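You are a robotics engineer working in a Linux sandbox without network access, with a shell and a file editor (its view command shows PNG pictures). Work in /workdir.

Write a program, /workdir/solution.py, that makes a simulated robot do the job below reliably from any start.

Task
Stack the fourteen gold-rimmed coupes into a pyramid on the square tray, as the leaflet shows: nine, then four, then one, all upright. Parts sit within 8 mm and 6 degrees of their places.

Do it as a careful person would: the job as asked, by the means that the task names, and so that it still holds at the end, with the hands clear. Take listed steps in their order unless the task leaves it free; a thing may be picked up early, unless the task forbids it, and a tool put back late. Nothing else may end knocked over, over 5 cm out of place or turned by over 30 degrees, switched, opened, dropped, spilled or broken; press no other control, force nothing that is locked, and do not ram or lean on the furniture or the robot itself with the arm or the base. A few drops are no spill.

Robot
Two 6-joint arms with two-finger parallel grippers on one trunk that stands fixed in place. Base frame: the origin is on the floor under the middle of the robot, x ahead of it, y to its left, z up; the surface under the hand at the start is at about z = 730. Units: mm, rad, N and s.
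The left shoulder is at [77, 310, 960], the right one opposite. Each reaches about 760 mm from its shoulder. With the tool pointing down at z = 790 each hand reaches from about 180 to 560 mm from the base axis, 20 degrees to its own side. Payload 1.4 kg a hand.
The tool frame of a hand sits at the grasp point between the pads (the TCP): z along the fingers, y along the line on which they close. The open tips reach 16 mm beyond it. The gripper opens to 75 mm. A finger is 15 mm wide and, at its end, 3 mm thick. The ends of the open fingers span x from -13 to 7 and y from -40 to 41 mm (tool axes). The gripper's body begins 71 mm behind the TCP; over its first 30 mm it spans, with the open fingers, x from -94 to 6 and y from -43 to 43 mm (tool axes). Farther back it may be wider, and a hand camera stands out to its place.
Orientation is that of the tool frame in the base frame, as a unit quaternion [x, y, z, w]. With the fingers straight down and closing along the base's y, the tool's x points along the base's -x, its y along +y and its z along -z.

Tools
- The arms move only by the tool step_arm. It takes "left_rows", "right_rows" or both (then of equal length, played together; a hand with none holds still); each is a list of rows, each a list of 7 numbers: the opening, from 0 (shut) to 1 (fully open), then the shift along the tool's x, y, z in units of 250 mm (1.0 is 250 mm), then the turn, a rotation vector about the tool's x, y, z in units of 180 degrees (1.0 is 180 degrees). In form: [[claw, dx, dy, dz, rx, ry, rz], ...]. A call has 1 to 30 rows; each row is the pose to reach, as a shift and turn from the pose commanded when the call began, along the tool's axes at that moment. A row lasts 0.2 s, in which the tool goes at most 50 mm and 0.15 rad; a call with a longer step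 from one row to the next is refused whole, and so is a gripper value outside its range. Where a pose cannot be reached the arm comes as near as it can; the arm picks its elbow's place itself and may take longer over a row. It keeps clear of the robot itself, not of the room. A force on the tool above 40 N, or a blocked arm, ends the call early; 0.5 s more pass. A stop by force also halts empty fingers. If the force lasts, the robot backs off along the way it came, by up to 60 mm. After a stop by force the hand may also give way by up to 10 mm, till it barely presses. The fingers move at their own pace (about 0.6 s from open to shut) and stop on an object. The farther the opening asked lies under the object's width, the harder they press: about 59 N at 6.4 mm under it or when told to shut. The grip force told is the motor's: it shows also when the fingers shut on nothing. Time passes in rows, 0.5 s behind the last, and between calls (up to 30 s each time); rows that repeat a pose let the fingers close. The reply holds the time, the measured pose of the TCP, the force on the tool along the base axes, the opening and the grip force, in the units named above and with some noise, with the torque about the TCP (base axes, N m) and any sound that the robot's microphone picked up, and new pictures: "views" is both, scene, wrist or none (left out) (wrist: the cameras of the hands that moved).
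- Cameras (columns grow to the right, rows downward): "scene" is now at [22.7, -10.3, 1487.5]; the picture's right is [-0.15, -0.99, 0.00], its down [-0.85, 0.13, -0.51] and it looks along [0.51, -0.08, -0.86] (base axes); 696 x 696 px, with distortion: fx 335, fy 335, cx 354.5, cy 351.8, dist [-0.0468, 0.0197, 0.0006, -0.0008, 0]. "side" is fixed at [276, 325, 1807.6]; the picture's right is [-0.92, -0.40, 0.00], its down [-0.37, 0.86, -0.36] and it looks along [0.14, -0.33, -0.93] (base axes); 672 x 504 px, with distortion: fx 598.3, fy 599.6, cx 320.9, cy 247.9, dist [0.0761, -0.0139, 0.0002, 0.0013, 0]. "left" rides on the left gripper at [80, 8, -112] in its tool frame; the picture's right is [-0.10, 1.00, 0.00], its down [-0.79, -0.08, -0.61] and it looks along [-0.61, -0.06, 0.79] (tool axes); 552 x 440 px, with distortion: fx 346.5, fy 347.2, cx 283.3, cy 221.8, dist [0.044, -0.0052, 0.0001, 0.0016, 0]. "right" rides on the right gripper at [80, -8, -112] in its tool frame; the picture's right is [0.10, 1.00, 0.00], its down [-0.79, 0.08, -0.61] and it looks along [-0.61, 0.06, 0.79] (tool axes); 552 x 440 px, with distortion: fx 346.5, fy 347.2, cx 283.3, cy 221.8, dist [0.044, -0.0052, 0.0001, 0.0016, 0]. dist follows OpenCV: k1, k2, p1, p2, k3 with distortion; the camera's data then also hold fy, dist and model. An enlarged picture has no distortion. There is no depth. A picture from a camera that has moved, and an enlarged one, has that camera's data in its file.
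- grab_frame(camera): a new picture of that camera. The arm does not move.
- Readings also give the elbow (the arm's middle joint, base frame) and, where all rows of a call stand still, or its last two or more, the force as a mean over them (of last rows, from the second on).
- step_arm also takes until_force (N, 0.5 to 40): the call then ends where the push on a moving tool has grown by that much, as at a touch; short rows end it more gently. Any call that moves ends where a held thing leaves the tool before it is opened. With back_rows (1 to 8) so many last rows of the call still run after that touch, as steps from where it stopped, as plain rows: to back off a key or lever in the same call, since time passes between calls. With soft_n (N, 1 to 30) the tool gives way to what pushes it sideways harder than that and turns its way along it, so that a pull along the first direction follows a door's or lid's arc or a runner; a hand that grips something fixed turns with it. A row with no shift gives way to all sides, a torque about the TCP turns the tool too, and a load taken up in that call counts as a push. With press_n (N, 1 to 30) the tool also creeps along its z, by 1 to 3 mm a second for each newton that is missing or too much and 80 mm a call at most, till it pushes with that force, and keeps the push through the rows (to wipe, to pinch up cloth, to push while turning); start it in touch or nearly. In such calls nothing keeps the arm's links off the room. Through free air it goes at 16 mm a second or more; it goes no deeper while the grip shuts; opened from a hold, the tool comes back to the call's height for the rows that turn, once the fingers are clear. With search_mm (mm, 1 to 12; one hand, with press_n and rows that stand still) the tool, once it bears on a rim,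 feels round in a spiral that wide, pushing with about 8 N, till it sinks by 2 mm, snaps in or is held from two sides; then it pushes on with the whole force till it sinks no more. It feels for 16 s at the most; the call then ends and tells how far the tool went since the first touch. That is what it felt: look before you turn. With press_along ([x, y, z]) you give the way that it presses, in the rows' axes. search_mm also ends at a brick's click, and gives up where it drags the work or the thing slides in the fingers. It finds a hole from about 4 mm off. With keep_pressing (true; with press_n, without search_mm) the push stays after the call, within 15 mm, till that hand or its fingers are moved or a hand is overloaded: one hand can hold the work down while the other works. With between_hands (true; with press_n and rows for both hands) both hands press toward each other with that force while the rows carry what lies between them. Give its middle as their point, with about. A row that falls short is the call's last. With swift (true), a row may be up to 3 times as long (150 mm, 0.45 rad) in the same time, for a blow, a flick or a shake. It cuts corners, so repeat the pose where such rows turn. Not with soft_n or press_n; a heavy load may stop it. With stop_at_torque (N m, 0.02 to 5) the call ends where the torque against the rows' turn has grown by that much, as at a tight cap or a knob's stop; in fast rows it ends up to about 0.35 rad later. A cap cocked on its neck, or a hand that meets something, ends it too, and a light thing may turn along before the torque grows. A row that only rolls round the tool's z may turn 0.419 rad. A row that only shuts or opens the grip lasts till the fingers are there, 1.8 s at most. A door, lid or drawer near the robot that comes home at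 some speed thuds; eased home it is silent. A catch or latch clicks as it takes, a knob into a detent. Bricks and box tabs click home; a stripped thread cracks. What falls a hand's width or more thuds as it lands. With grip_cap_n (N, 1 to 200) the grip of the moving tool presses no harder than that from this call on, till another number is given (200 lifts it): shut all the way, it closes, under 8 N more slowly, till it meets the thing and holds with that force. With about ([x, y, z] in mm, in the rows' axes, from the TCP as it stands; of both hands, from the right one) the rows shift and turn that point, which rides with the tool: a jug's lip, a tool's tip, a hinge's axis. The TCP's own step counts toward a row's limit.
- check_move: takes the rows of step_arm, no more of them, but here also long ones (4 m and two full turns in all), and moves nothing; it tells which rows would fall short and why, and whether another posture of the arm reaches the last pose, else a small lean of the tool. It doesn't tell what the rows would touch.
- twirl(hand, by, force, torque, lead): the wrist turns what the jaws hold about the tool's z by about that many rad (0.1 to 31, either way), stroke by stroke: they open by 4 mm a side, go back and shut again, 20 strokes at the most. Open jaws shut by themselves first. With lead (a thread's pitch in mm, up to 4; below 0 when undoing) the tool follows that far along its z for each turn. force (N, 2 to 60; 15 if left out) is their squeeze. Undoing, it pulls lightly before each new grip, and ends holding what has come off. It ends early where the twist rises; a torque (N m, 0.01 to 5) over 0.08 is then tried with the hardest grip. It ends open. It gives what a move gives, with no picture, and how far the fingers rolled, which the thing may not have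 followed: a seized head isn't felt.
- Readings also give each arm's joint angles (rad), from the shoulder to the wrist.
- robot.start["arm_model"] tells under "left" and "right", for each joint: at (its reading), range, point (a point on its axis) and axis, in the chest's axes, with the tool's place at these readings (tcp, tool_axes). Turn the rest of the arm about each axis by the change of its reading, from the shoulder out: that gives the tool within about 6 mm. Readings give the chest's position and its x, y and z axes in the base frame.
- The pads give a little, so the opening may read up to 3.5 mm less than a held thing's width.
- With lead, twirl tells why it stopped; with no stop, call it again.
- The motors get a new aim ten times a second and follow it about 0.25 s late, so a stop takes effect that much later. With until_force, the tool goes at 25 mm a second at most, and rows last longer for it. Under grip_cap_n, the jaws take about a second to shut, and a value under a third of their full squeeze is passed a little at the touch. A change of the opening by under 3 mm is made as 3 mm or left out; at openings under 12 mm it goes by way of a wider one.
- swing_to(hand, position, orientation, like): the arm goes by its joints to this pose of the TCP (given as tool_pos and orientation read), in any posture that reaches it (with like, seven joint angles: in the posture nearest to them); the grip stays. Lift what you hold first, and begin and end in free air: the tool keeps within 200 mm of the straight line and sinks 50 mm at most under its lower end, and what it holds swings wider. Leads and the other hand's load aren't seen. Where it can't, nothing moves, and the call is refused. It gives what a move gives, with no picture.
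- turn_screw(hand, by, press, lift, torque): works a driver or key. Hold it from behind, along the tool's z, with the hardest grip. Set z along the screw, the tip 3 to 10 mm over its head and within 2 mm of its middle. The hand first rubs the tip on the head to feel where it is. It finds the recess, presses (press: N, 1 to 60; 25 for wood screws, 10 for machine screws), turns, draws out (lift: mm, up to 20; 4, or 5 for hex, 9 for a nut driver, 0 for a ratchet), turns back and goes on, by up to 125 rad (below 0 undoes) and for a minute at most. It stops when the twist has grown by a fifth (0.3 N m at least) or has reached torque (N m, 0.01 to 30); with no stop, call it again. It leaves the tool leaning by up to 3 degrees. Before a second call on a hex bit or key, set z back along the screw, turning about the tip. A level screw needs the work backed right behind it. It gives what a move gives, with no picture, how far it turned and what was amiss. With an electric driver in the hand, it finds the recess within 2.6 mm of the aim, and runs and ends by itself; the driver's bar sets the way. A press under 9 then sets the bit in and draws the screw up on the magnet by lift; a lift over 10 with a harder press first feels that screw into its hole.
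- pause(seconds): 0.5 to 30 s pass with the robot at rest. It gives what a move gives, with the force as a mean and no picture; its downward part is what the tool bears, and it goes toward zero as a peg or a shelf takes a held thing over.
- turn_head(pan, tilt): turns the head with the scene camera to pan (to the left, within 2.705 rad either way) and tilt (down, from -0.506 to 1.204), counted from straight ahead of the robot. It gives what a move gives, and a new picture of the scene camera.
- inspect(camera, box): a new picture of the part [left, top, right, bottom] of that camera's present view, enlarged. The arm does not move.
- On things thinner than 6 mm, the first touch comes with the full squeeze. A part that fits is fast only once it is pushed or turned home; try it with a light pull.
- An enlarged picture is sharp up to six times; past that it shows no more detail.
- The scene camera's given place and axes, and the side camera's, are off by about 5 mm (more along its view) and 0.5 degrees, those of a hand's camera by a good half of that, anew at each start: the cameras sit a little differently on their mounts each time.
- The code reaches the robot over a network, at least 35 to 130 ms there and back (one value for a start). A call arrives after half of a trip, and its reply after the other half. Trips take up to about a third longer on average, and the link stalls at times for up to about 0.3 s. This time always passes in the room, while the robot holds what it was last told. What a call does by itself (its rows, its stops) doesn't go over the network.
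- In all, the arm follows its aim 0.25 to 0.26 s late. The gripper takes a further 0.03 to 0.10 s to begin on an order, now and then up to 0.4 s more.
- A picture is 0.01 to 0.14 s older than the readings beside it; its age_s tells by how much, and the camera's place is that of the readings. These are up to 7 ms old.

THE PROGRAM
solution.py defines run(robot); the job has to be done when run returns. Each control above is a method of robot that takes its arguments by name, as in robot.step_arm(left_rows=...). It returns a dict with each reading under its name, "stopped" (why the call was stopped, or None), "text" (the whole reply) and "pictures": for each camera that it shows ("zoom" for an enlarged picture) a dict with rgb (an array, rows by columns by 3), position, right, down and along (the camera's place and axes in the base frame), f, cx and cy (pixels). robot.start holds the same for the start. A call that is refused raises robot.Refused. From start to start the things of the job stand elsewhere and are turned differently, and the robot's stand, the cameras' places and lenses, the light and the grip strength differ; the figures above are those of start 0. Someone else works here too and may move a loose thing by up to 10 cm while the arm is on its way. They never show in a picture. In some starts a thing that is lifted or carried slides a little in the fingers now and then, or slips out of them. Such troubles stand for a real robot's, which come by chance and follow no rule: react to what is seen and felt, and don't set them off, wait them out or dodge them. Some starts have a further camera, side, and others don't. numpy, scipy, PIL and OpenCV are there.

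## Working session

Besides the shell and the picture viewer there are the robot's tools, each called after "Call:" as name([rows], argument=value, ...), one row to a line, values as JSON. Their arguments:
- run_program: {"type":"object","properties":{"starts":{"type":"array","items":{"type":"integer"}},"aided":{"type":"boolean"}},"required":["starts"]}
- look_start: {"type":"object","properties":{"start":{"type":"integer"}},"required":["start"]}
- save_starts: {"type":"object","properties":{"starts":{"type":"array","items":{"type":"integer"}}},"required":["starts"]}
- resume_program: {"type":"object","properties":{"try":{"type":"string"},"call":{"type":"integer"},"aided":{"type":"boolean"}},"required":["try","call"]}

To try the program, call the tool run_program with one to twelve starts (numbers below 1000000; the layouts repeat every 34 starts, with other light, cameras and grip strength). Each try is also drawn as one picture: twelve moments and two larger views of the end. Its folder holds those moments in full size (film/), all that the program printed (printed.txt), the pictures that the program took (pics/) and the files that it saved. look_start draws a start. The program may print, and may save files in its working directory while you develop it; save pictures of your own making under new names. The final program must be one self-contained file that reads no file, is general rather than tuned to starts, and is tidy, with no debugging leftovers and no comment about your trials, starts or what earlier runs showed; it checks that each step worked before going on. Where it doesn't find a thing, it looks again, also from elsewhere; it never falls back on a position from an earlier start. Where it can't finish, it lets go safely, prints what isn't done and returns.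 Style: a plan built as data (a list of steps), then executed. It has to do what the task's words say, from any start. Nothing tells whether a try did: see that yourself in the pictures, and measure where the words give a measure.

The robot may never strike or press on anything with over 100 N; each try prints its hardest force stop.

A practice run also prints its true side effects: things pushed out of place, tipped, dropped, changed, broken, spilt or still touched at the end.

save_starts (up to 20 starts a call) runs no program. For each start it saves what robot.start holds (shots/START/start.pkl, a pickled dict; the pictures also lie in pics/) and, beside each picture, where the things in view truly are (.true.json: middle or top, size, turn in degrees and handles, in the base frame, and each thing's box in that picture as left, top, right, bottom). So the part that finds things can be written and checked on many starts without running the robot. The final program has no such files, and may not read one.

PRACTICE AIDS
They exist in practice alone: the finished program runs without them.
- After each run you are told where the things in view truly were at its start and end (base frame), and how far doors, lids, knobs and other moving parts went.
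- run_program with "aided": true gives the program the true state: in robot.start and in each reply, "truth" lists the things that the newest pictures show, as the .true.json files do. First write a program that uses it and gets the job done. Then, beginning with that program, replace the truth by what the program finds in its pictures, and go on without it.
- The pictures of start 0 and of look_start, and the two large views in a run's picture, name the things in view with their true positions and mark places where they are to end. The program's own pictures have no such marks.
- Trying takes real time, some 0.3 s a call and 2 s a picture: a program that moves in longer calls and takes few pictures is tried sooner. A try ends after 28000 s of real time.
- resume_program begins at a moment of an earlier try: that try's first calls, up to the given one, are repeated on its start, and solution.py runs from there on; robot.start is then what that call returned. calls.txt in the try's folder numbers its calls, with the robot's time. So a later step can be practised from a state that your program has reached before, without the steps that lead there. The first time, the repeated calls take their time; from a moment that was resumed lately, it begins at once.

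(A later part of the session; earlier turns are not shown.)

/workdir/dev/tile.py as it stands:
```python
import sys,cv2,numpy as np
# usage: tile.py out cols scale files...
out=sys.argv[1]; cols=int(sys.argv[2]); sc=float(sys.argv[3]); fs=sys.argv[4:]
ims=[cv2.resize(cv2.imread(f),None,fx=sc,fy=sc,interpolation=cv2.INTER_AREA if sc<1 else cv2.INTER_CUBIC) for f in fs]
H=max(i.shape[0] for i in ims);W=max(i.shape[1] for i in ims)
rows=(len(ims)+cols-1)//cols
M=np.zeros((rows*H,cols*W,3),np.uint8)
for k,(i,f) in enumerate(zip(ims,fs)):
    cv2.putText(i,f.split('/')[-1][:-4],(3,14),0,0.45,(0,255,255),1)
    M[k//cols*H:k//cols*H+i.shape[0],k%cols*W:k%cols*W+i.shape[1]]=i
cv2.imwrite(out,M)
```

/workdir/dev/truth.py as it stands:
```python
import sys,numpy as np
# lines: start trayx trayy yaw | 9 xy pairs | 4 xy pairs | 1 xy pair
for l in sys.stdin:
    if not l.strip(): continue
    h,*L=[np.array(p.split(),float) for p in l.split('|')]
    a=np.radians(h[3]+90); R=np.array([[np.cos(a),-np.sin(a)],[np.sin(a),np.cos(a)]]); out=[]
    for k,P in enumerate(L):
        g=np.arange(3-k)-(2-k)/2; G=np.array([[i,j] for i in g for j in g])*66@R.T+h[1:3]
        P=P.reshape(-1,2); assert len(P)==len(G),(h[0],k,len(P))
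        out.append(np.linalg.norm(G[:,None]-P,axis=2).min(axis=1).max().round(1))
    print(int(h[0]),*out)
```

Call:
run_program(starts=[70,71,72,73,74,75,76,77,78,79,80,81])

```text
start 70: the program ran to its end; ended at 629 s after 344 calls; force stops 0; side effects: none; picture: runs/031_start70/film.png
truly, at the start (base frame, mm): square drip tray middle [380.0, -24.0, 737.0], turned -98.0 degrees; gold-rimmed coupe middle [260.0, 159.0, 774.0], turned -94.0 degrees; gold-rimmed coupe middle [404.0, 190.0, 774.0], turned -88.0 degrees; gold-rimmed coupe middle [501.0, 181.0, 774.0], turned -86.0 degrees; gold-rimmed coupe middle [300.0, 316.0, 774.0], turned -97.0 degrees; gold-rimmed coupe middle [395.0, 278.0, 774.0], turned -95.0 degrees; gold-rimmed coupe middle [502.0, 295.0, 774.0], turned -54.0 degrees; gold-rimmed coupe middle [463.0, 398.0, 774.0], turned -87.0 degrees; gold-rimmed coupe middle [280.0, -215.0, 774.0], turned -80.0 degrees; gold-rimmed coupe middle [387.0, -208.0, 774.0], turned -89.0 degrees; gold-rimmed coupe middle [474.0, -219.0, 774.0], turned -90.0 degrees; gold-rimmed coupe middle [294.0, -335.0, 774.0], turned -88.0 degrees; gold-rimmed coupe middle [376.0, -304.0, 774.0], turned -95.0 degrees; gold-rimmed coupe middle [491.0, -318.0, 774.0], turned -120.0 degrees; gold-rimmed coupe middle [431.0, -424.0, 774.0], turned -99.0 degrees; leaflet middle [712.0, -59.0, 863.0], turned -107.0 degrees
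truly, at the end (base frame, mm): square drip tray middle [380.0, -24.0, 737.0], turned -98.0 degrees; gold-rimmed coupe middle [457.0, 34.0, 779.0], turned -99.0 degrees; gold-rimmed coupe middle [389.0, 44.0, 779.0], turned -97.0 degrees; gold-rimmed coupe middle [322.0, 53.0, 779.0], turned -123.0 degrees; gold-rimmed coupe middle [381.0, -23.0, 779.0], turned -174.0 degrees; gold-rimmed coupe middle [314.0, -15.0, 779.0], turned -126.0 degrees; gold-rimmed coupe middle [417.0, 4.0, 867.0], turned -93.0 degrees; gold-rimmed coupe middle [350.0, 15.0, 867.0], turned -138.0 degrees; gold-rimmed coupe middle [446.0, -34.0, 779.0], turned -103.0 degrees; gold-rimmed coupe middle [369.0, -92.0, 779.0], turned -53.0 degrees; gold-rimmed coupe middle [409.0, -62.0, 867.0], turned -46.0 degrees; gold-rimmed coupe middle [438.0, -99.0, 779.0], turned -82.0 degrees; gold-rimmed coupe middle [303.0, -83.0, 779.0], turned -63.0 degrees; gold-rimmed coupe middle [341.0, -53.0, 867.0], turned -79.0 degrees; gold-rimmed coupe middle [380.0, -25.0, 955.0], turned -39.0 degrees; riser tube middle [470.0, -640.0, 825.0], turned -90.0 degrees
The pyramid stands.

start 71: the program ran to its end; ended at 633 s after 348 calls; force stops 0; side effects: none; picture: runs/031_start71/film.png
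truly, at the start (base frame, mm): square drip tray middle [432.0, -71.0, 737.0], turned -100.0 degrees; gold-rimmed coupe middle [314.0, 122.0, 774.0], turned -72.0 degrees; gold-rimmed coupe middle [455.0, 127.0, 774.0], turned -87.0 degrees; gold-rimmed coupe middle [546.0, 121.0, 774.0], turned -90.0 degrees; gold-rimmed coupe middle [311.0, 226.0, 774.0], turned -71.0 degrees; gold-rimmed coupe middle [445.0, 219.0, 774.0], turned -100.0 degrees; gold-rimmed coupe middle [537.0, 244.0, 774.0], turned -99.0 degrees; gold-rimmed coupe middle [389.0, 339.0, 774.0], turned -87.0 degrees; gold-rimmed coupe middle [343.0, -262.0, 774.0], turned -88.0 degrees; gold-rimmed coupe middle [448.0, -265.0, 774.0], turned -88.0 degrees; gold-rimmed coupe middle [533.0, -262.0, 774.0], turned -85.0 degrees; gold-rimmed coupe middle [313.0, -347.0, 774.0], turned -84.0 degrees; gold-rimmed coupe middle [401.0, -354.0, 774.0], turned -99.0 degrees; gold-rimmed coupe middle [625.0, -305.0, 774.0], turned -110.0 degrees; gold-rimmed coupe middle [367.0, -450.0, 774.0], turned -92.0 degrees; leaflet middle [721.0, 25.0, 863.0], turned -82.0 degrees
truly, at the end (base frame, mm): square drip tray middle [432.0, -71.0, 737.0], turned -100.0 degrees; gold-rimmed coupe middle [433.0, -70.0, 779.0], turned -63.0 degrees; gold-rimmed coupe middle [443.0, -3.0, 779.0], turned -93.0 degrees; gold-rimmed coupe middle [377.0, 9.0, 779.0], turned -125.0 degrees; gold-rimmed coupe middle [510.0, -17.0, 779.0], turned -108.0 degrees; gold-rimmed coupe middle [366.0, -59.0, 779.0], turned -126.0 degrees; gold-rimmed coupe middle [471.0, -43.0, 867.0], turned -134.0 degrees; gold-rimmed coupe middle [406.0, -32.0, 867.0], turned -136.0 degrees; gold-rimmed coupe middle [499.0, -84.0, 779.0],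 turned -90.0 degrees; gold-rimmed coupe middle [420.0, -137.0, 779.0], turned -59.0 degrees; gold-rimmed coupe middle [460.0, -110.0, 867.0], turned -37.0 degrees; gold-rimmed coupe middle [488.0, -149.0, 779.0], turned 0.0 degrees; gold-rimmed coupe middle [352.0, -125.0, 779.0], turned -56.0 degrees; gold-rimmed coupe middle [431.0, -72.0, 955.0], turned -77.0 degrees; gold-rimmed coupe middle [393.0, -97.0, 867.0], turned -30.0 degrees; red seal middle [395.0, -730.0, 752.0], turned -90.0 degrees
set a coupe: second layer, back left: the coupe slid in the fingers
The pyramid stands.

start 72: the program ran to its end; ended at 647 s after 357 calls; force stops 0; side effects: none; picture: runs/031_start72/film.png
truly, at the start (base frame, mm): square drip tray middle [461.0, -51.0, 737.0], turned -96.0 degrees; gold-rimmed coupe middle [322.0, 129.0, 774.0], turned -91.0 degrees; gold-rimmed coupe middle [438.0, 136.0, 774.0], turned -96.0 degrees; gold-rimmed coupe middle [553.0, 129.0, 774.0], turned -95.0 degrees; gold-rimmed coupe middle [335.0, 245.0, 774.0], turned -80.0 degrees; gold-rimmed coupe middle [443.0, 223.0, 774.0], turned -99.0 degrees; gold-rimmed coupe middle [568.0, 247.0, 774.0], turned -75.0 degrees; gold-rimmed coupe middle [504.0, 342.0, 774.0], turned -87.0 degrees; gold-rimmed coupe middle [339.0, -242.0, 774.0], turned -91.0 degrees; gold-rimmed coupe middle [425.0, -263.0, 774.0], turned -94.0 degrees; gold-rimmed coupe middle [528.0, -244.0, 774.0], turned -103.0 degrees; gold-rimmed coupe middle [298.0, -341.0, 774.0], turned -120.0 degrees; gold-rimmed coupe middle [395.0, -345.0, 774.0], turned -87.0 degrees; gold-rimmed coupe middle [544.0, -361.0, 774.0], turned -77.0 degrees; gold-rimmed coupe middle [344.0, -442.0,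 774.0], turned -96.0 degrees
truly, at the end (base frame, mm): square drip tray middle [461.0, -51.0, 737.0], turned -96.0 degrees; gold-rimmed coupe middle [461.0, -52.0, 779.0], turned -94.0 degrees; gold-rimmed coupe middle [535.0, 8.0, 779.0], turned -153.0 degrees; gold-rimmed coupe middle [401.0, 23.0, 779.0], turned -126.0 degrees; gold-rimmed coupe middle [467.0, 16.0, 779.0], turned -118.0 degrees; gold-rimmed coupe middle [393.0, -45.0, 779.0], turned -122.0 degrees; gold-rimmed coupe middle [499.0, -22.0, 867.0], turned -104.0 degrees; gold-rimmed coupe middle [430.0, -14.0, 867.0], turned -127.0 degrees; gold-rimmed coupe middle [528.0, -59.0, 779.0], turned -75.0 degrees; gold-rimmed coupe middle [452.0, -118.0, 779.0], turned -94.0 degrees; gold-rimmed coupe middle [385.0, -112.0, 779.0], turned -71.0 degrees; gold-rimmed coupe middle [520.0, -126.0, 779.0], turned -21.0 degrees; gold-rimmed coupe middle [422.0, -81.0, 867.0], turned -37.0 degrees; gold-rimmed coupe middle [490.0, -87.0, 867.0], turned -14.0 degrees; gold-rimmed coupe middle [459.0, -52.0, 955.0], turned -39.0 degrees; red seal middle [395.0, -730.0, 752.0], turned -90.0 degrees
set a coupe: second layer, front left: the coupe slid in the fingers
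The pyramid stands.

start 73: the program ran to its end; ended at 602 s after 334 calls; force stops 0; side effects: none; picture: runs/031_start73/film.png
truly, at the start (base frame, mm): square drip tray middle [470.0, -67.0, 737.0], turned -84.0 degrees; gold-rimmed coupe middle [324.0, 135.0, 774.0], turned -93.0 degrees; gold-rimmed coupe middle [409.0, 140.0, 774.0], turned -95.0 degrees; gold-rimmed coupe middle [537.0, 129.0, 774.0], turned -74.0 degrees; gold-rimmed coupe middle [314.0, 264.0, 774.0], turned -100.0 degrees; gold-rimmed coupe middle [451.0, 234.0, 774.0], turned -87.0 degrees; gold-rimmed coupe middle [542.0, 257.0, 774.0], turned -107.0 degrees; gold-rimmed coupe middle [448.0, 319.0, 774.0], turned -84.0 degrees; gold-rimmed coupe middle [306.0, -247.0, 774.0], turned -100.0 degrees; gold-rimmed coupe middle [407.0, -253.0, 774.0], turned -79.0 degrees; gold-rimmed coupe middle [552.0, -259.0, 774.0], turned -80.0 degrees; gold-rimmed coupe middle [329.0, -358.0, 774.0], turned -79.0 degrees; gold-rimmed coupe middle [422.0, -364.0, 774.0], turned -95.0 degrees; gold-rimmed coupe middle [559.0, -352.0, 774.0], turned -100.0 degrees; gold-rimmed coupe middle [450.0, -451.0, 774.0], turned -95.0 degrees
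truly, at the end (base frame, mm): square drip tray middle [470.0, -67.0, 737.0], turned -84.0 degrees; gold-rimmed coupe middle [469.0, -68.0, 779.0], turned -81.0 degrees; gold-rimmed coupe middle [405.0, -74.0, 779.0], turned -91.0 degrees; gold-rimmed coupe middle [532.0, 5.0, 779.0], turned -111.0 degrees; gold-rimmed coupe middle [462.0, 1.0, 779.0], turned -106.0 degrees; gold-rimmed coupe middle [398.0, -7.0, 779.0], turned -126.0 degrees; gold-rimmed coupe middle [500.0, -30.0, 867.0], turned -139.0 degrees; gold-rimmed coupe middle [432.0, -38.0, 867.0], turned -104.0 degrees; gold-rimmed coupe middle [537.0, -62.0, 779.0], turned -109.0 degrees; gold-rimmed coupe middle [476.0, -135.0, 779.0], turned -34.0 degrees; gold-rimmed coupe middle [410.0, -143.0, 779.0], turned -35.0 degrees; gold-rimmed coupe middle [543.0, -129.0, 779.0], turned -1.0 degrees; gold-rimmed coupe middle [439.0, -105.0, 867.0], turned -36.0 degrees; gold-rimmed coupe middle [506.0, -99.0, 867.0], turned -27.0 degrees; gold-rimmed coupe middle [470.0, -68.0, 955.0], turned -42.0 degrees; red seal middle [395.0, -730.0, 752.0], turned -90.0 degrees
The pyramid stands.

start 74: the program ran to its end; ended at 713 s after 442 calls; force stops 0; side effects: none; picture: runs/031_start74/film.png
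truly, at the start (base frame, mm): square drip tray middle [447.0, -61.0, 737.0], turned -98.0 degrees; gold-rimmed coupe middle [353.0, 127.0, 774.0], turned -89.0 degrees; gold-rimmed coupe middle [435.0, 125.0, 774.0], turned -90.0 degrees; gold-rimmed coupe middle [551.0, 134.0, 774.0], turned -85.0 degrees; gold-rimmed coupe middle [336.0, 254.0, 774.0], turned -103.0 degrees; gold-rimmed coupe middle [433.0, 225.0, 774.0], turned -99.0 degrees; gold-rimmed coupe middle [587.0, 224.0, 774.0], turned -90.0 degrees; gold-rimmed coupe middle [461.0, 319.0, 774.0], turned -113.0 degrees; gold-rimmed coupe middle [337.0, -259.0, 774.0], turned -90.0 degrees; gold-rimmed coupe middle [450.0, -261.0, 774.0], turned -105.0 degrees; gold-rimmed coupe middle [541.0, -250.0, 774.0], turned -82.0 degrees; gold-rimmed coupe middle [317.0, -352.0, 774.0], turned -77.0 degrees; gold-rimmed coupe middle [417.0, -364.0, 774.0], turned -89.0 degrees; gold-rimmed coupe middle [550.0, -363.0, 774.0], turned -90.0 degrees; gold-rimmed coupe middle [357.0, -458.0, 774.0], turned -88.0 degrees; leaflet middle [725.0, -131.0, 863.0], turned -84.0 degrees
truly, at the end (base frame, mm): square drip tray middle [447.0, -61.0, 737.0], turned -98.0 degrees; gold-rimmed coupe middle [448.0, -58.0, 779.0], turned -92.0 degrees; gold-rimmed coupe middle [528.0, -29.0, 781.0], turned -118.0 degrees; gold-rimmed coupe middle [389.0, 17.0, 779.0], turned -119.0 degrees; gold-rimmed coupe middle [455.0, 7.0, 779.0], turned -149.0 degrees; gold-rimmed coupe middle [380.0, -51.0, 779.0], turned -121.0 degrees; gold-rimmed coupe middle [504.0, 91.0, 774.0], turned -64.0 degrees; gold-rimmed coupe middle [461.0, 318.0, 774.0], turned -113.0 degrees; gold-rimmed coupe middle [511.0, -77.0, 783.0],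 turned -61.0 degrees; gold-rimmed coupe middle [439.0, -128.0, 779.0], turned -77.0 degrees; gold-rimmed coupe middle [373.0, -118.0, 779.0], turned -48.0 degrees; gold-rimmed coupe middle [505.0, -141.0, 781.0], turned 8.0 degrees; gold-rimmed coupe middle [417.0, -364.0, 774.0], turned -89.0 degrees; gold-rimmed coupe middle [550.0, -363.0, 774.0], turned -90.0 degrees; gold-rimmed coupe middle [357.0, -458.0, 774.0], turned -88.0 degrees; red seal middle [395.0, -730.0, 752.0], turned -90.0 degrees
set a coupe: second layer, back left: the left arm stopped: stopped in row 8 (left hand): the held thing left the tool; the commanded pose is now the measured one
set a coupe: second layer, back left: the hand camera does not show the coupe over its place
set a coupe: back row, middle: the coupe has been moved
set a coupe: back row, middle: no coupe can be brought there
set a coupe: back row, middle: no coupe can be brought there
set a coupe: back row, middle: no coupe can be brought there
set a coupe: back row, middle: no coupe can be brought there
set a coupe: back row, middle: no coupe can be brought there
set a coupe: back row, middle: no coupe can be brought there
set a coupe: back row, middle: no coupe can be brought there
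set a coupe: back row, middle: no coupe can be brought there
set a coupe: back row, middle: no coupe can be brought there
set a coupe: back row, middle: no coupe can be brought there
Not done: set a coupe: back row, middle; set a coupe: back row, left; set a coupe: back row, right; set a coupe: second layer, back left; set a coupe: second layer, back right; set a coupe: second layer, front left; set a coupe: second layer, front right; set a coupe: top

start 75: the program ran to its end; ended at 628 s after 341 calls; force stops 0; side effects: none; picture: runs/031_start75/film.png
truly, at the start (base frame, mm): square drip tray middle [491.0, -64.0, 737.0], turned -84.0 degrees; gold-rimmed coupe middle [382.0, 127.0, 774.0], turned -56.0 degrees; gold-rimmed coupe middle [474.0, 120.0, 774.0], turned -88.0 degrees; gold-rimmed coupe middle [560.0, 124.0, 774.0], turned -99.0 degrees; gold-rimmed coupe middle [360.0, 255.0, 774.0], turned -105.0 degrees; gold-rimmed coupe middle [484.0, 231.0, 774.0], turned -94.0 degrees; gold-rimmed coupe middle [628.0, 225.0, 774.0], turned -101.0 degrees; gold-rimmed coupe middle [554.0, 338.0, 774.0], turned -93.0 degrees; gold-rimmed coupe middle [382.0, -258.0, 774.0], turned -113.0 degrees; gold-rimmed coupe middle [480.0, -262.0, 774.0], turned -107.0 degrees; gold-rimmed coupe middle [596.0, -247.0, 774.0], turned -101.0 degrees; gold-rimmed coupe middle [349.0, -385.0, 774.0], turned -65.0 degrees; gold-rimmed coupe middle [484.0, -356.0, 774.0], turned -91.0 degrees; gold-rimmed coupe middle [589.0, -391.0, 774.0], turned -62.0 degrees; gold-rimmed coupe middle [440.0, -483.0, 774.0], turned -72.0 degrees; red seal middle [445.0, -730.0, 752.0], turned -90.0 degrees
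truly, at the end (base frame, mm): square drip tray middle [491.0, -64.0, 737.0], turned -84.0 degrees; gold-rimmed coupe middle [486.0, 5.0, 779.0], turned -69.0 degrees; gold-rimmed coupe middle [491.0, -62.0, 779.0], turned -87.0 degrees; gold-rimmed coupe middle [552.0, 10.0, 779.0], turned -134.0 degrees; gold-rimmed coupe middle [423.0, -68.0, 779.0], turned -115.0 degrees; gold-rimmed coupe middle [417.0, -2.0, 779.0], turned -125.0 degrees; gold-rimmed coupe middle [521.0, -27.0, 867.0], turned -129.0 degrees; gold-rimmed coupe middle [452.0, -33.0, 867.0], turned -116.0 degrees; gold-rimmed coupe middle [498.0, -130.0, 779.0], turned -72.0 degrees; gold-rimmed coupe middle [558.0, -55.0, 779.0], turned -86.0 degrees; gold-rimmed coupe middle [565.0, -125.0, 779.0], turned -39.0 degrees; gold-rimmed coupe middle [431.0, -137.0, 779.0], turned 3.0 degrees; gold-rimmed coupe middle [529.0, -94.0, 867.0], turned -13.0 degrees; gold-rimmed coupe middle [462.0, -101.0, 867.0], turned -2.0 degrees; gold-rimmed coupe middle [489.0, -64.0, 955.0], turned -17.0 degrees; red seal middle [445.0, -730.0, 752.0], turned -90.0 degrees
The pyramid stands.

start 76: the program ran to its end; ended at 677 s after 364 calls; force stops 0; side effects: none; picture: runs/031_start76/film.png
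truly, at the start (base frame, mm): square drip tray middle [443.0, -81.0, 737.0], turned -85.0 degrees; gold-rimmed coupe middle [306.0, 131.0, 774.0], turned -120.0 degrees; gold-rimmed coupe middle [450.0, 135.0, 774.0], turned -98.0 degrees; gold-rimmed coupe middle [542.0, 120.0, 774.0], turned -93.0 degrees; gold-rimmed coupe middle [341.0, 229.0, 774.0], turned -87.0 degrees; gold-rimmed coupe middle [437.0, 235.0, 774.0], turned -89.0 degrees; gold-rimmed coupe middle [532.0, 252.0, 774.0], turned -60.0 degrees; gold-rimmed coupe middle [480.0, 345.0, 774.0], turned -88.0 degrees; gold-rimmed coupe middle [312.0, -265.0, 774.0], turned -90.0 degrees; gold-rimmed coupe middle [450.0, -270.0, 774.0], turned -92.0 degrees; gold-rimmed coupe middle [579.0, -264.0, 774.0], turned -73.0 degrees; gold-rimmed coupe middle [307.0, -370.0, 774.0], turned -106.0 degrees; gold-rimmed coupe middle [402.0, -353.0, 774.0], turned -91.0 degrees; gold-rimmed coupe middle [501.0, -356.0, 774.0], turned -85.0 degrees; gold-rimmed coupe middle [560.0, -482.0, 774.0], turned -78.0 degrees; leaflet middle [732.0, 37.0, 863.0], turned -95.0 degrees
truly, at the end (base frame, mm): square drip tray middle [443.0, -81.0, 737.0], turned -85.0 degrees; gold-rimmed coupe middle [442.0, -79.0, 779.0], turned -100.0 degrees; gold-rimmed coupe middle [504.0, -8.0, 779.0], turned -134.0 degrees; gold-rimmed coupe middle [369.0, -18.0, 779.0], turned -112.0 degrees; gold-rimmed coupe middle [437.0, -11.0, 779.0], turned -112.0 degrees; gold-rimmed coupe middle [376.0, -86.0, 779.0], turned -100.0 degrees; gold-rimmed coupe middle [472.0, -43.0, 867.0], turned -94.0 degrees; gold-rimmed coupe middle [405.0, -50.0, 867.0], turned -115.0 degrees; gold-rimmed coupe middle [509.0, -75.0, 779.0],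 turned -92.0 degrees; gold-rimmed coupe middle [515.0, -144.0, 779.0], turned -36.0 degrees; gold-rimmed coupe middle [478.0, -113.0, 867.0], turned -9.0 degrees; gold-rimmed coupe middle [449.0, -148.0, 779.0], turned -7.0 degrees; gold-rimmed coupe middle [382.0, -152.0, 779.0], turned -33.0 degrees; gold-rimmed coupe middle [410.0, -117.0, 867.0], turned -29.0 degrees; gold-rimmed coupe middle [441.0, -81.0, 955.0], turned -24.0 degrees; red seal middle [395.0, -730.0, 752.0], turned -90.0 degrees
set a coupe: back row, right: the coupe is not where it was
The pyramid stands.

start 77: the program ran to its end; ended at 640 s after 356 calls; force stops 0; side effects: none; picture: runs/031_start77/film.png
truly, at the start (base frame, mm): square drip tray middle [426.0, -67.0, 737.0], turned -82.0 degrees; gold-rimmed coupe middle [347.0, 122.0, 774.0], turned -104.0 degrees; gold-rimmed coupe middle [441.0, 136.0, 774.0], turned -85.0 degrees; gold-rimmed coupe middle [583.0, 132.0, 774.0], turned -95.0 degrees; gold-rimmed coupe middle [344.0, 243.0, 774.0], turned -85.0 degrees; gold-rimmed coupe middle [454.0, 225.0, 774.0], turned -96.0 degrees; gold-rimmed coupe middle [554.0, 248.0, 774.0], turned -58.0 degrees; gold-rimmed coupe middle [459.0, 340.0, 774.0], turned -82.0 degrees; gold-rimmed coupe middle [296.0, -247.0, 774.0], turned -88.0 degrees; gold-rimmed coupe middle [411.0, -259.0, 774.0], turned -101.0 degrees; gold-rimmed coupe middle [536.0, -253.0, 774.0], turned -85.0 degrees; gold-rimmed coupe middle [299.0, -338.0, 774.0], turned -104.0 degrees; gold-rimmed coupe middle [422.0, -355.0, 774.0], turned -99.0 degrees; gold-rimmed coupe middle [510.0, -362.0, 774.0], turned -90.0 degrees; gold-rimmed coupe middle [563.0, -469.0, 774.0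], turned -75.0 degrees; red seal middle [395.0, -730.0, 752.0], turned -90.0 degrees
truly, at the end (base frame, mm): square drip tray middle [426.0, -67.0, 737.0], turned -82.0 degrees; gold-rimmed coupe middle [426.0, -66.0, 779.0], turned -91.0 degrees; gold-rimmed coupe middle [483.0, 8.0, 779.0], turned -133.0 degrees; gold-rimmed coupe middle [349.0, -7.0, 779.0], turned -115.0 degrees; gold-rimmed coupe middle [417.0, 0.0, 779.0], turned -111.0 degrees; gold-rimmed coupe middle [359.0, -75.0, 779.0], turned -107.0 degrees; gold-rimmed coupe middle [456.0, -31.0, 867.0], turned -91.0 degrees; gold-rimmed coupe middle [388.0, -39.0, 867.0], turned -109.0 degrees; gold-rimmed coupe middle [491.0, -58.0, 779.0], turned -108.0 degrees; gold-rimmed coupe middle [435.0, -134.0, 779.0], turned -56.0 degrees; gold-rimmed coupe middle [463.0, -94.0, 867.0], turned -19.0 degrees; gold-rimmed coupe middle [502.0, -124.0, 779.0], turned -31.0 degrees; gold-rimmed coupe middle [367.0, -143.0, 779.0], turned -39.0 degrees; gold-rimmed coupe middle [395.0, -106.0, 867.0], turned -21.0 degrees; gold-rimmed coupe middle [426.0, -67.0, 955.0], turned -24.0 degrees; red seal middle [395.0, -730.0, 752.0], turned -90.0 degrees
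set a coupe: second layer, front right: the coupe slid in the fingers
The pyramid stands.

start 78: the program ran to its end; ended at 665 s after 354 calls; force stops 0; side effects: none; picture: runs/031_start78/film.png
truly, at the start (base frame, mm): square drip tray middle [446.0, -77.0, 737.0], turned -94.0 degrees; gold-rimmed coupe middle [289.0, 125.0, 774.0], turned -95.0 degrees; gold-rimmed coupe middle [409.0, 125.0, 774.0], turned -93.0 degrees; gold-rimmed coupe middle [613.0, 132.0, 774.0], turned -67.0 degrees; gold-rimmed coupe middle [314.0, 220.0, 774.0], turned -107.0 degrees; gold-rimmed coupe middle [429.0, 216.0, 774.0], turned -100.0 degrees; gold-rimmed coupe middle [521.0, 151.0, 774.0], turned -80.0 degrees; gold-rimmed coupe middle [560.0, 328.0, 774.0], turned -106.0 degrees; gold-rimmed coupe middle [337.0, -258.0, 774.0], turned -88.0 degrees; gold-rimmed coupe middle [448.0, -268.0, 774.0], turned -93.0 degrees; gold-rimmed coupe middle [573.0, -262.0, 774.0], turned -86.0 degrees; gold-rimmed coupe middle [289.0, -343.0, 774.0], turned -95.0 degrees; gold-rimmed coupe middle [449.0, -361.0, 774.0], turned -78.0 degrees; gold-rimmed coupe middle [545.0, -349.0, 774.0], turned -75.0 degrees; gold-rimmed coupe middle [426.0, -460.0, 774.0], turned -64.0 degrees
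truly, at the end (base frame, mm): square drip tray middle [446.0, -77.0, 737.0], turned -94.0 degrees; gold-rimmed coupe middle [518.0, -14.0, 779.0], turned -108.0 degrees; gold-rimmed coupe middle [451.0, -9.0, 779.0], turned -128.0 degrees; gold-rimmed coupe middle [482.0, -45.0, 867.0], turned -86.0 degrees; gold-rimmed coupe middle [445.0, -78.0, 779.0], turned -112.0 degrees; gold-rimmed coupe middle [383.0, -5.0, 779.0], turned -136.0 degrees; gold-rimmed coupe middle [378.0, -72.0, 779.0], turned -90.0 degrees; gold-rimmed coupe middle [415.0, -41.0, 867.0], turned -139.0 degrees; gold-rimmed coupe middle [515.0, -82.0, 779.0], turned -117.0 degrees; gold-rimmed coupe middle [441.0, -146.0, 779.0], turned -54.0 degrees; gold-rimmed coupe middle [477.0, -114.0, 867.0], turned -13.0 degrees; gold-rimmed coupe middle [508.0, -150.0, 779.0], turned 13.0 degrees; gold-rimmed coupe middle [374.0, -142.0, 779.0], turned -30.0 degrees; gold-rimmed coupe middle [409.0, -110.0, 867.0], turned -29.0 degrees; gold-rimmed coupe middle [446.0, -78.0, 955.0], turned -9.0 degrees; red seal middle [395.0, -730.0, 752.0], turned -90.0 degrees
set a coupe: back row, middle: the coupe is not where it was
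The pyramid stands.

start 79: the program ran to its end; ended at 664 s after 364 calls; force stops 0; side effects: none; picture: runs/031_start79/film.png
truly, at the start (base frame, mm): square drip tray middle [394.0, -12.0, 737.0], turned -85.0 degrees; gold-rimmed coupe middle [280.0, 165.0, 774.0], turned -95.0 degrees; gold-rimmed coupe middle [374.0, 165.0, 774.0], turned -86.0 degrees; gold-rimmed coupe middle [461.0, 182.0, 774.0], turned -104.0 degrees; gold-rimmed coupe middle [262.0, 265.0, 774.0], turned -95.0 degrees; gold-rimmed coupe middle [368.0, 271.0, 774.0], turned -100.0 degrees; gold-rimmed coupe middle [468.0, 273.0, 774.0], turned -94.0 degrees; gold-rimmed coupe middle [474.0, 374.0, 774.0], turned -105.0 degrees; gold-rimmed coupe middle [277.0, -211.0, 774.0], turned -77.0 degrees; gold-rimmed coupe middle [370.0, -209.0, 774.0], turned -100.0 degrees; gold-rimmed coupe middle [470.0, -207.0, 774.0], turned -87.0 degrees; gold-rimmed coupe middle [271.0, -333.0, 774.0], turned -74.0 degrees; gold-rimmed coupe middle [358.0, -314.0, 774.0], turned -92.0 degrees; gold-rimmed coupe middle [527.0, -327.0, 774.0], turned -79.0 degrees; gold-rimmed coupe middle [419.0, -403.0, 774.0], turned -111.0 degrees; leaflet middle [709.0, -15.0, 863.0], turned -106.0 degrees
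truly, at the end (base frame, mm): square drip tray middle [394.0, -12.0, 737.0], turned -85.0 degrees; gold-rimmed coupe middle [455.0, 62.0, 779.0], turned -98.0 degrees; gold-rimmed coupe middle [388.0, 55.0, 779.0], turned -102.0 degrees; gold-rimmed coupe middle [327.0, -18.0, 779.0], turned -119.0 degrees; gold-rimmed coupe middle [393.0, -11.0, 779.0], turned -45.0 degrees; gold-rimmed coupe middle [423.0, 25.0, 867.0], turned -144.0 degrees; gold-rimmed coupe middle [319.0, 52.0, 779.0], turned -128.0 degrees; gold-rimmed coupe middle [357.0, 18.0, 867.0], turned -134.0 degrees; gold-rimmed coupe middle [462.0, -6.0, 779.0], turned -93.0 degrees; gold-rimmed coupe middle [399.0, -78.0, 779.0], turned -65.0 degrees; gold-rimmed coupe middle [432.0, -42.0, 867.0], turned -32.0 degrees; gold-rimmed coupe middle [468.0, -72.0, 779.0], turned 64.0 degrees; gold-rimmed coupe middle [333.0, -85.0, 779.0], turned -38.0 degrees; gold-rimmed coupe middle [393.0, -12.0, 955.0], turned -34.0 degrees; gold-rimmed coupe middle [362.0, -48.0, 867.0], turned -42.0 degrees; riser tube middle [470.0, -640.0, 825.0], turned -90.0 degrees
The pyramid stands.

start 80: the program ran to its end; ended at 599 s after 328 calls; force stops 0; side effects: none; picture: runs/031_start80/film.png
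truly, at the start (base frame, mm): square drip tray middle [428.0, -58.0, 737.0], turned -95.0 degrees; gold-rimmed coupe middle [346.0, 127.0, 774.0], turned -72.0 degrees; gold-rimmed coupe middle [447.0, 134.0, 774.0], turned -91.0 degrees; gold-rimmed coupe middle [536.0, 133.0, 774.0], turned -70.0 degrees; gold-rimmed coupe middle [325.0, 218.0, 774.0], turned -79.0 degrees; gold-rimmed coupe middle [447.0, 223.0, 774.0], turned -90.0 degrees; gold-rimmed coupe middle [598.0, 245.0, 774.0], turned -76.0 degrees; gold-rimmed coupe middle [405.0, 322.0, 774.0], turned -58.0 degrees; gold-rimmed coupe middle [322.0, -245.0, 774.0], turned -91.0 degrees; gold-rimmed coupe middle [421.0, -257.0, 774.0], turned -71.0 degrees; gold-rimmed coupe middle [552.0, -248.0, 774.0], turned -65.0 degrees; gold-rimmed coupe middle [297.0, -333.0, 774.0], turned -103.0 degrees; gold-rimmed coupe middle [394.0, -357.0, 774.0], turned -70.0 degrees; gold-rimmed coupe middle [585.0, -362.0, 774.0], turned -88.0 degrees; gold-rimmed coupe middle [391.0, -467.0, 774.0], turned -126.0 degrees; riser tube middle [519.0, -690.0, 825.0], turned -90.0 degrees
truly, at the end (base frame, mm): square drip tray middle [428.0, -58.0, 737.0], turned -95.0 degrees; gold-rimmed coupe middle [427.0, -57.0, 779.0], turned -72.0 degrees; gold-rimmed coupe middle [500.0, 3.0, 779.0], turned -111.0 degrees; gold-rimmed coupe middle [364.0, 17.0, 779.0], turned -97.0 degrees; gold-rimmed coupe middle [431.0, 12.0, 779.0], turned -110.0 degrees; gold-rimmed coupe middle [359.0, -52.0, 779.0], turned -110.0 degrees; gold-rimmed coupe middle [397.0, -22.0, 867.0], turned -102.0 degrees; gold-rimmed coupe middle [464.0, -27.0, 867.0], turned -99.0 degrees; gold-rimmed coupe middle [495.0, -63.0, 779.0],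 turned -94.0 degrees; gold-rimmed coupe middle [421.0, -125.0, 779.0], turned -32.0 degrees; gold-rimmed coupe middle [459.0, -95.0, 867.0], turned -11.0 degrees; gold-rimmed coupe middle [490.0, -130.0, 779.0], turned -1.0 degrees; gold-rimmed coupe middle [353.0, -121.0, 779.0], turned -19.0 degrees; gold-rimmed coupe middle [427.0, -57.0, 955.0], turned -48.0 degrees; gold-rimmed coupe middle [393.0, -88.0, 867.0], turned -58.0 degrees; red seal middle [395.0, -730.0, 752.0], turned -90.0 degrees
The pyramid stands.

start 81: the program ran to its end; ended at 631 s after 347 calls; force stops 0; side effects: none; picture: runs/031_start81/film.png
truly, at the start (base frame, mm): square drip tray middle [468.0, -32.0, 737.0], turned -90.0 degrees; gold-rimmed coupe middle [346.0, 145.0, 774.0], turned -98.0 degrees; gold-rimmed coupe middle [453.0, 181.0, 774.0], turned -80.0 degrees; gold-rimmed coupe middle [566.0, 149.0, 774.0], turned -84.0 degrees; gold-rimmed coupe middle [301.0, 237.0, 774.0], turned -104.0 degrees; gold-rimmed coupe middle [437.0, 270.0, 774.0], turned -93.0 degrees; gold-rimmed coupe middle [556.0, 291.0, 774.0], turned -104.0 degrees; gold-rimmed coupe middle [402.0, 397.0, 774.0], turned -98.0 degrees; gold-rimmed coupe middle [308.0, -209.0, 774.0], turned -106.0 degrees; gold-rimmed coupe middle [433.0, -210.0, 774.0], turned -100.0 degrees; gold-rimmed coupe middle [604.0, -207.0, 774.0], turned -93.0 degrees; gold-rimmed coupe middle [331.0, -319.0, 774.0], turned -99.0 degrees; gold-rimmed coupe middle [435.0, -316.0, 774.0], turned -86.0 degrees; gold-rimmed coupe middle [548.0, -335.0, 774.0], turned -80.0 degrees; gold-rimmed coupe middle [434.0, -410.0, 774.0], turned -103.0 degrees; leaflet middle [769.0, -60.0, 863.0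], turned -87.0 degrees
truly, at the end (base frame, mm): square drip tray middle [468.0, -32.0, 737.0], turned -90.0 degrees; gold-rimmed coupe middle [468.0, -30.0, 779.0], turned -96.0 degrees; gold-rimmed coupe middle [401.0, -33.0, 779.0], turned -66.0 degrees; gold-rimmed coupe middle [534.0, 36.0, 779.0], turned -130.0 degrees; gold-rimmed coupe middle [466.0, 36.0, 779.0], turned -104.0 degrees; gold-rimmed coupe middle [399.0, 39.0, 779.0], turned -132.0 degrees; gold-rimmed coupe middle [501.0, 2.0, 867.0], turned -137.0 degrees; gold-rimmed coupe middle [434.0, 2.0, 867.0], turned -137.0 degrees; gold-rimmed coupe middle [536.0, -32.0, 779.0], turned -111.0 degrees; gold-rimmed coupe middle [469.0, -99.0, 779.0], turned -69.0 degrees; gold-rimmed coupe middle [501.0, -67.0, 867.0], turned -39.0 degrees; gold-rimmed coupe middle [537.0, -99.0, 779.0], turned -30.0 degrees; gold-rimmed coupe middle [401.0, -102.0, 779.0], turned -38.0 degrees; gold-rimmed coupe middle [434.0, -68.0, 867.0], turned -31.0 degrees; gold-rimmed coupe middle [467.0, -33.0, 955.0], turned -53.0 degrees; red seal middle [395.0, -680.0, 752.0], turned -90.0 degrees
The pyramid stands.
```

```bash
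cd /workdir && python3 dev/truth.py <<'EOF'
70 380 -24 -98 | 457 34 389 44 322 53 381 -23 314 -15 446 -34 369 -92 438 -99 303 -83 | 417 4 350 15 409 -62 341 -53 | 380 -25
71 432 -71 -100 | 433 -70 443 -3 377 9 510 -17 366 -59 499 -84 420 -137 488 -149 352 -125 | 471 -43 406 -32 460 -110 393 -97 | 431 -72
72 461 -51 -96 | 461 -52 535 8 401 23 467 16 393 -45 528 -59 452 -118 385 -112 520 -126 | 499 -22 430 -14 422 -81 490 -87 | 459 -52
73 470 -67 -84 | 469 -68 405 -74 532 5 462 1 398 -7 537 -62 476 -135 410 -143 543 -129 | 500 -30 432 -38 439 -105 506 -99 | 470 -68
75 491 -64 -84 | 486 5 491 -62 552 10 423 -68 417 -2 498 -130 558 -55 565 -125 431 -137 | 521 -27 452 -33 529 -94 462 -101 | 489 -64
76 443 -81 -85 | 442 -79 504 -8 369 -18 437 -11 376 -86 509 -75 515 -144 449 -148 382 -152 | 472 -43 405 -50 478 -113 410 -117 | 441 -81
77 426 -67 -82 | 426 -66 483 8 349 -7 417 0 359 -75 491 -58 435 -134 502 -124 367 -143 | 456 -31 388 -39 463 -94 395 -106 | 426 -67
78 446 -77 -94 | 518 -14 451 -9 445 -78 383 -5 378 -72 515 -82 441 -146 508 -150 374 -142 | 482 -45 415 -41 477 -114 409 -110 | 446 -78
79 394 -12 -85 | 455 62 388 55 327 -18 393 -11 319 52 462 -6 399 -78 468 -72 333 -85 | 423 25 357 18 432 -42 362 -48 | 393 -12
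80 428 -58 -95 | 427 -57 500 3 364 17 431 12 359 -52 495 -63 421 -125 490 -130 353 -121 | 397 -22 464 -27 459 -95 393 -88 | 427 -57
81 468 -32 -90 | 468 -30 401 -33 534 36 466 36 399 39 536 -32 469 -99 537 -99 401 -102 | 501 2 434 2 501 -67 434 -68 | 467 -33
EOF
python3 - <<'EOF'
import glob,os
fs=sorted(glob.glob('/workdir/runs/031_start74/pics/*.png'),key=lambda f:int(os.path.basename(f).split('_')[0]))
print(' '.join(os.path.basename(f)[:5].replace('_','') for f in fs if 290<int(os.path.basename(f).split('_')[0])<420))
EOF
```

```text
70 3.7 2.6 1.0
71 3.8 1.5 1.4
72 4.1 2.8 2.2
73 3.7 2.6 1.0
75 3.9 3.2 2.0
76 4.3 3.0 2.0
77 4.5 3.4 0.0
78 4.1 3.0 1.0
79 5.3 2.2 1.0
80 5.3 1.6 1.4
81 5.8 3.2 1.4
292r 293r 294r 295r 296r 297r 298r 299r 301r 302r 307z 308z 309z 311l 312l 313l 314z 317l 318l 319l 320l 324z 325z 326z 327z 328z 329z 330z 331z 332z 333z 337s 338z 339z 340z 341z 342z 343z 344z 345z 346z 347z 348s 349z 350z 351z 352z 353z 354z 355z 356z 357z 358s 359z 360z 361z 362z 363z 364z 365z 366z 367z 368z 370l 371l 372l 373l 374z 376l 377l 378l 379l 380l 382l 383l 384l 385l 386l 387l 388l 389l 396z 397z 398z 399z 400z 401z 402z 403z 404z 405z 408s 409z 410z 411z 412z 413z 414z 415z 416z 417z 418z 419z
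```

```bash
cd /workdir && P=runs/031_start74/pics; python3 dev/tile.py dev/o.png 4 0.72 $P/307_zoom.png $P/317_left.png $P/318_left.png $P/319_left.png $P/320_left.png $P/324_zoom.png $P/378_left.png $P/379_left.png $P/380_left.png $P/382_left.png $P/389_left.png $P/396_zoom.png
```

```text
(no output)
```

View /workdir/dev/o.png

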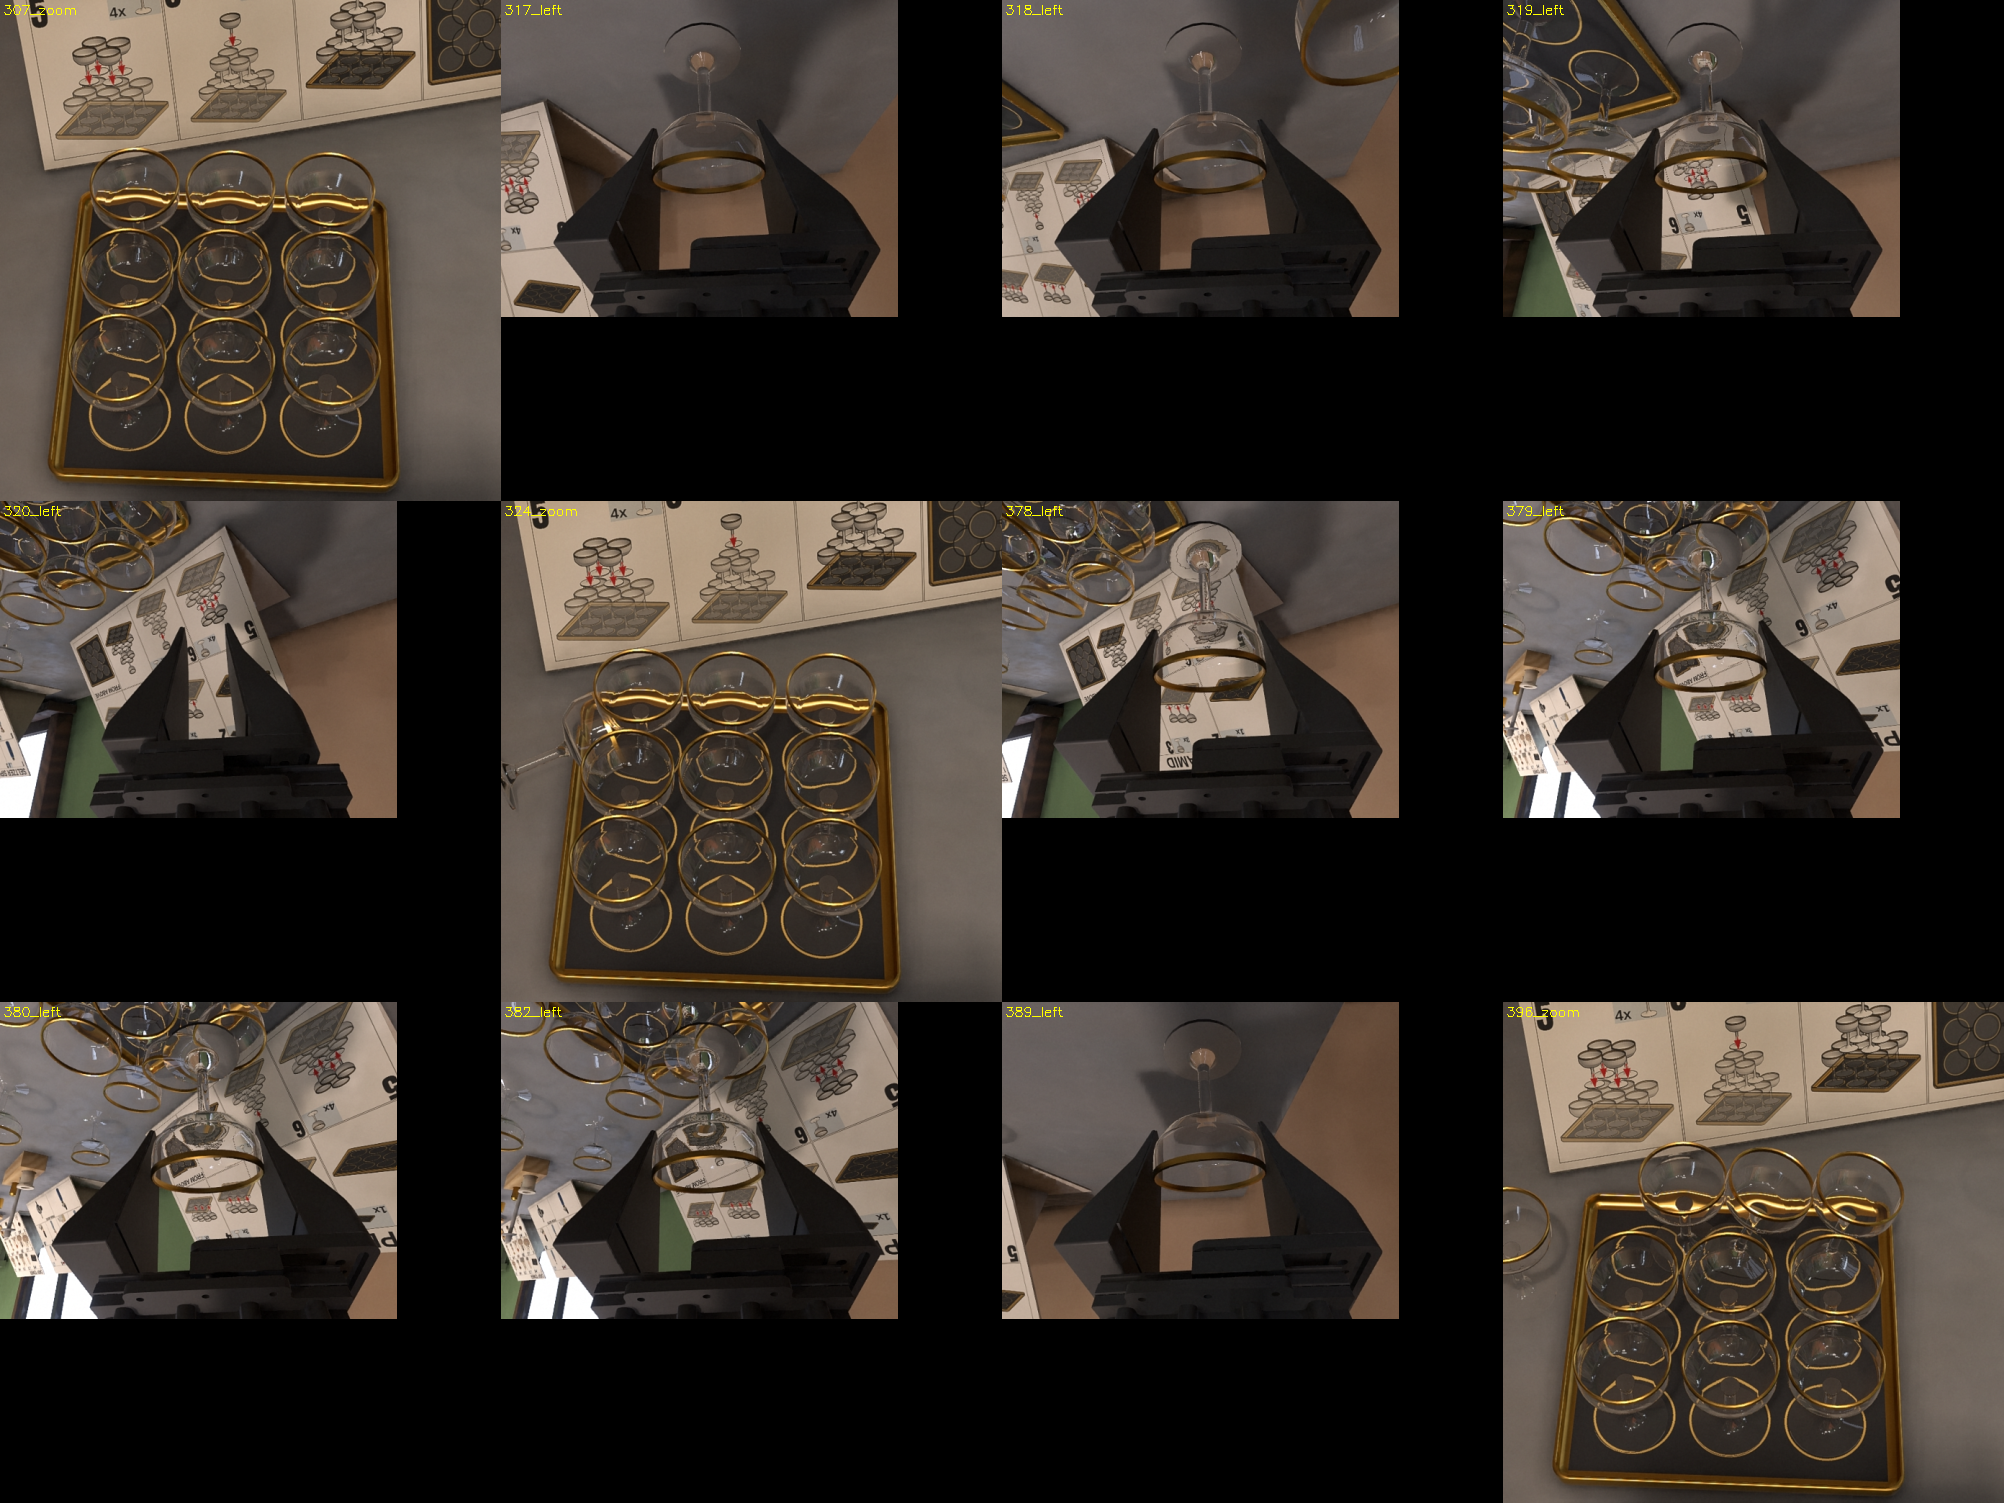

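```bash
cd /workdir && P=runs/031_start74/pics; python3 dev/tile.py dev/o.png 3 0.8 $P/374_zoom.png $P/376_left.png $P/377_left.png
```

```text
(no output)
```

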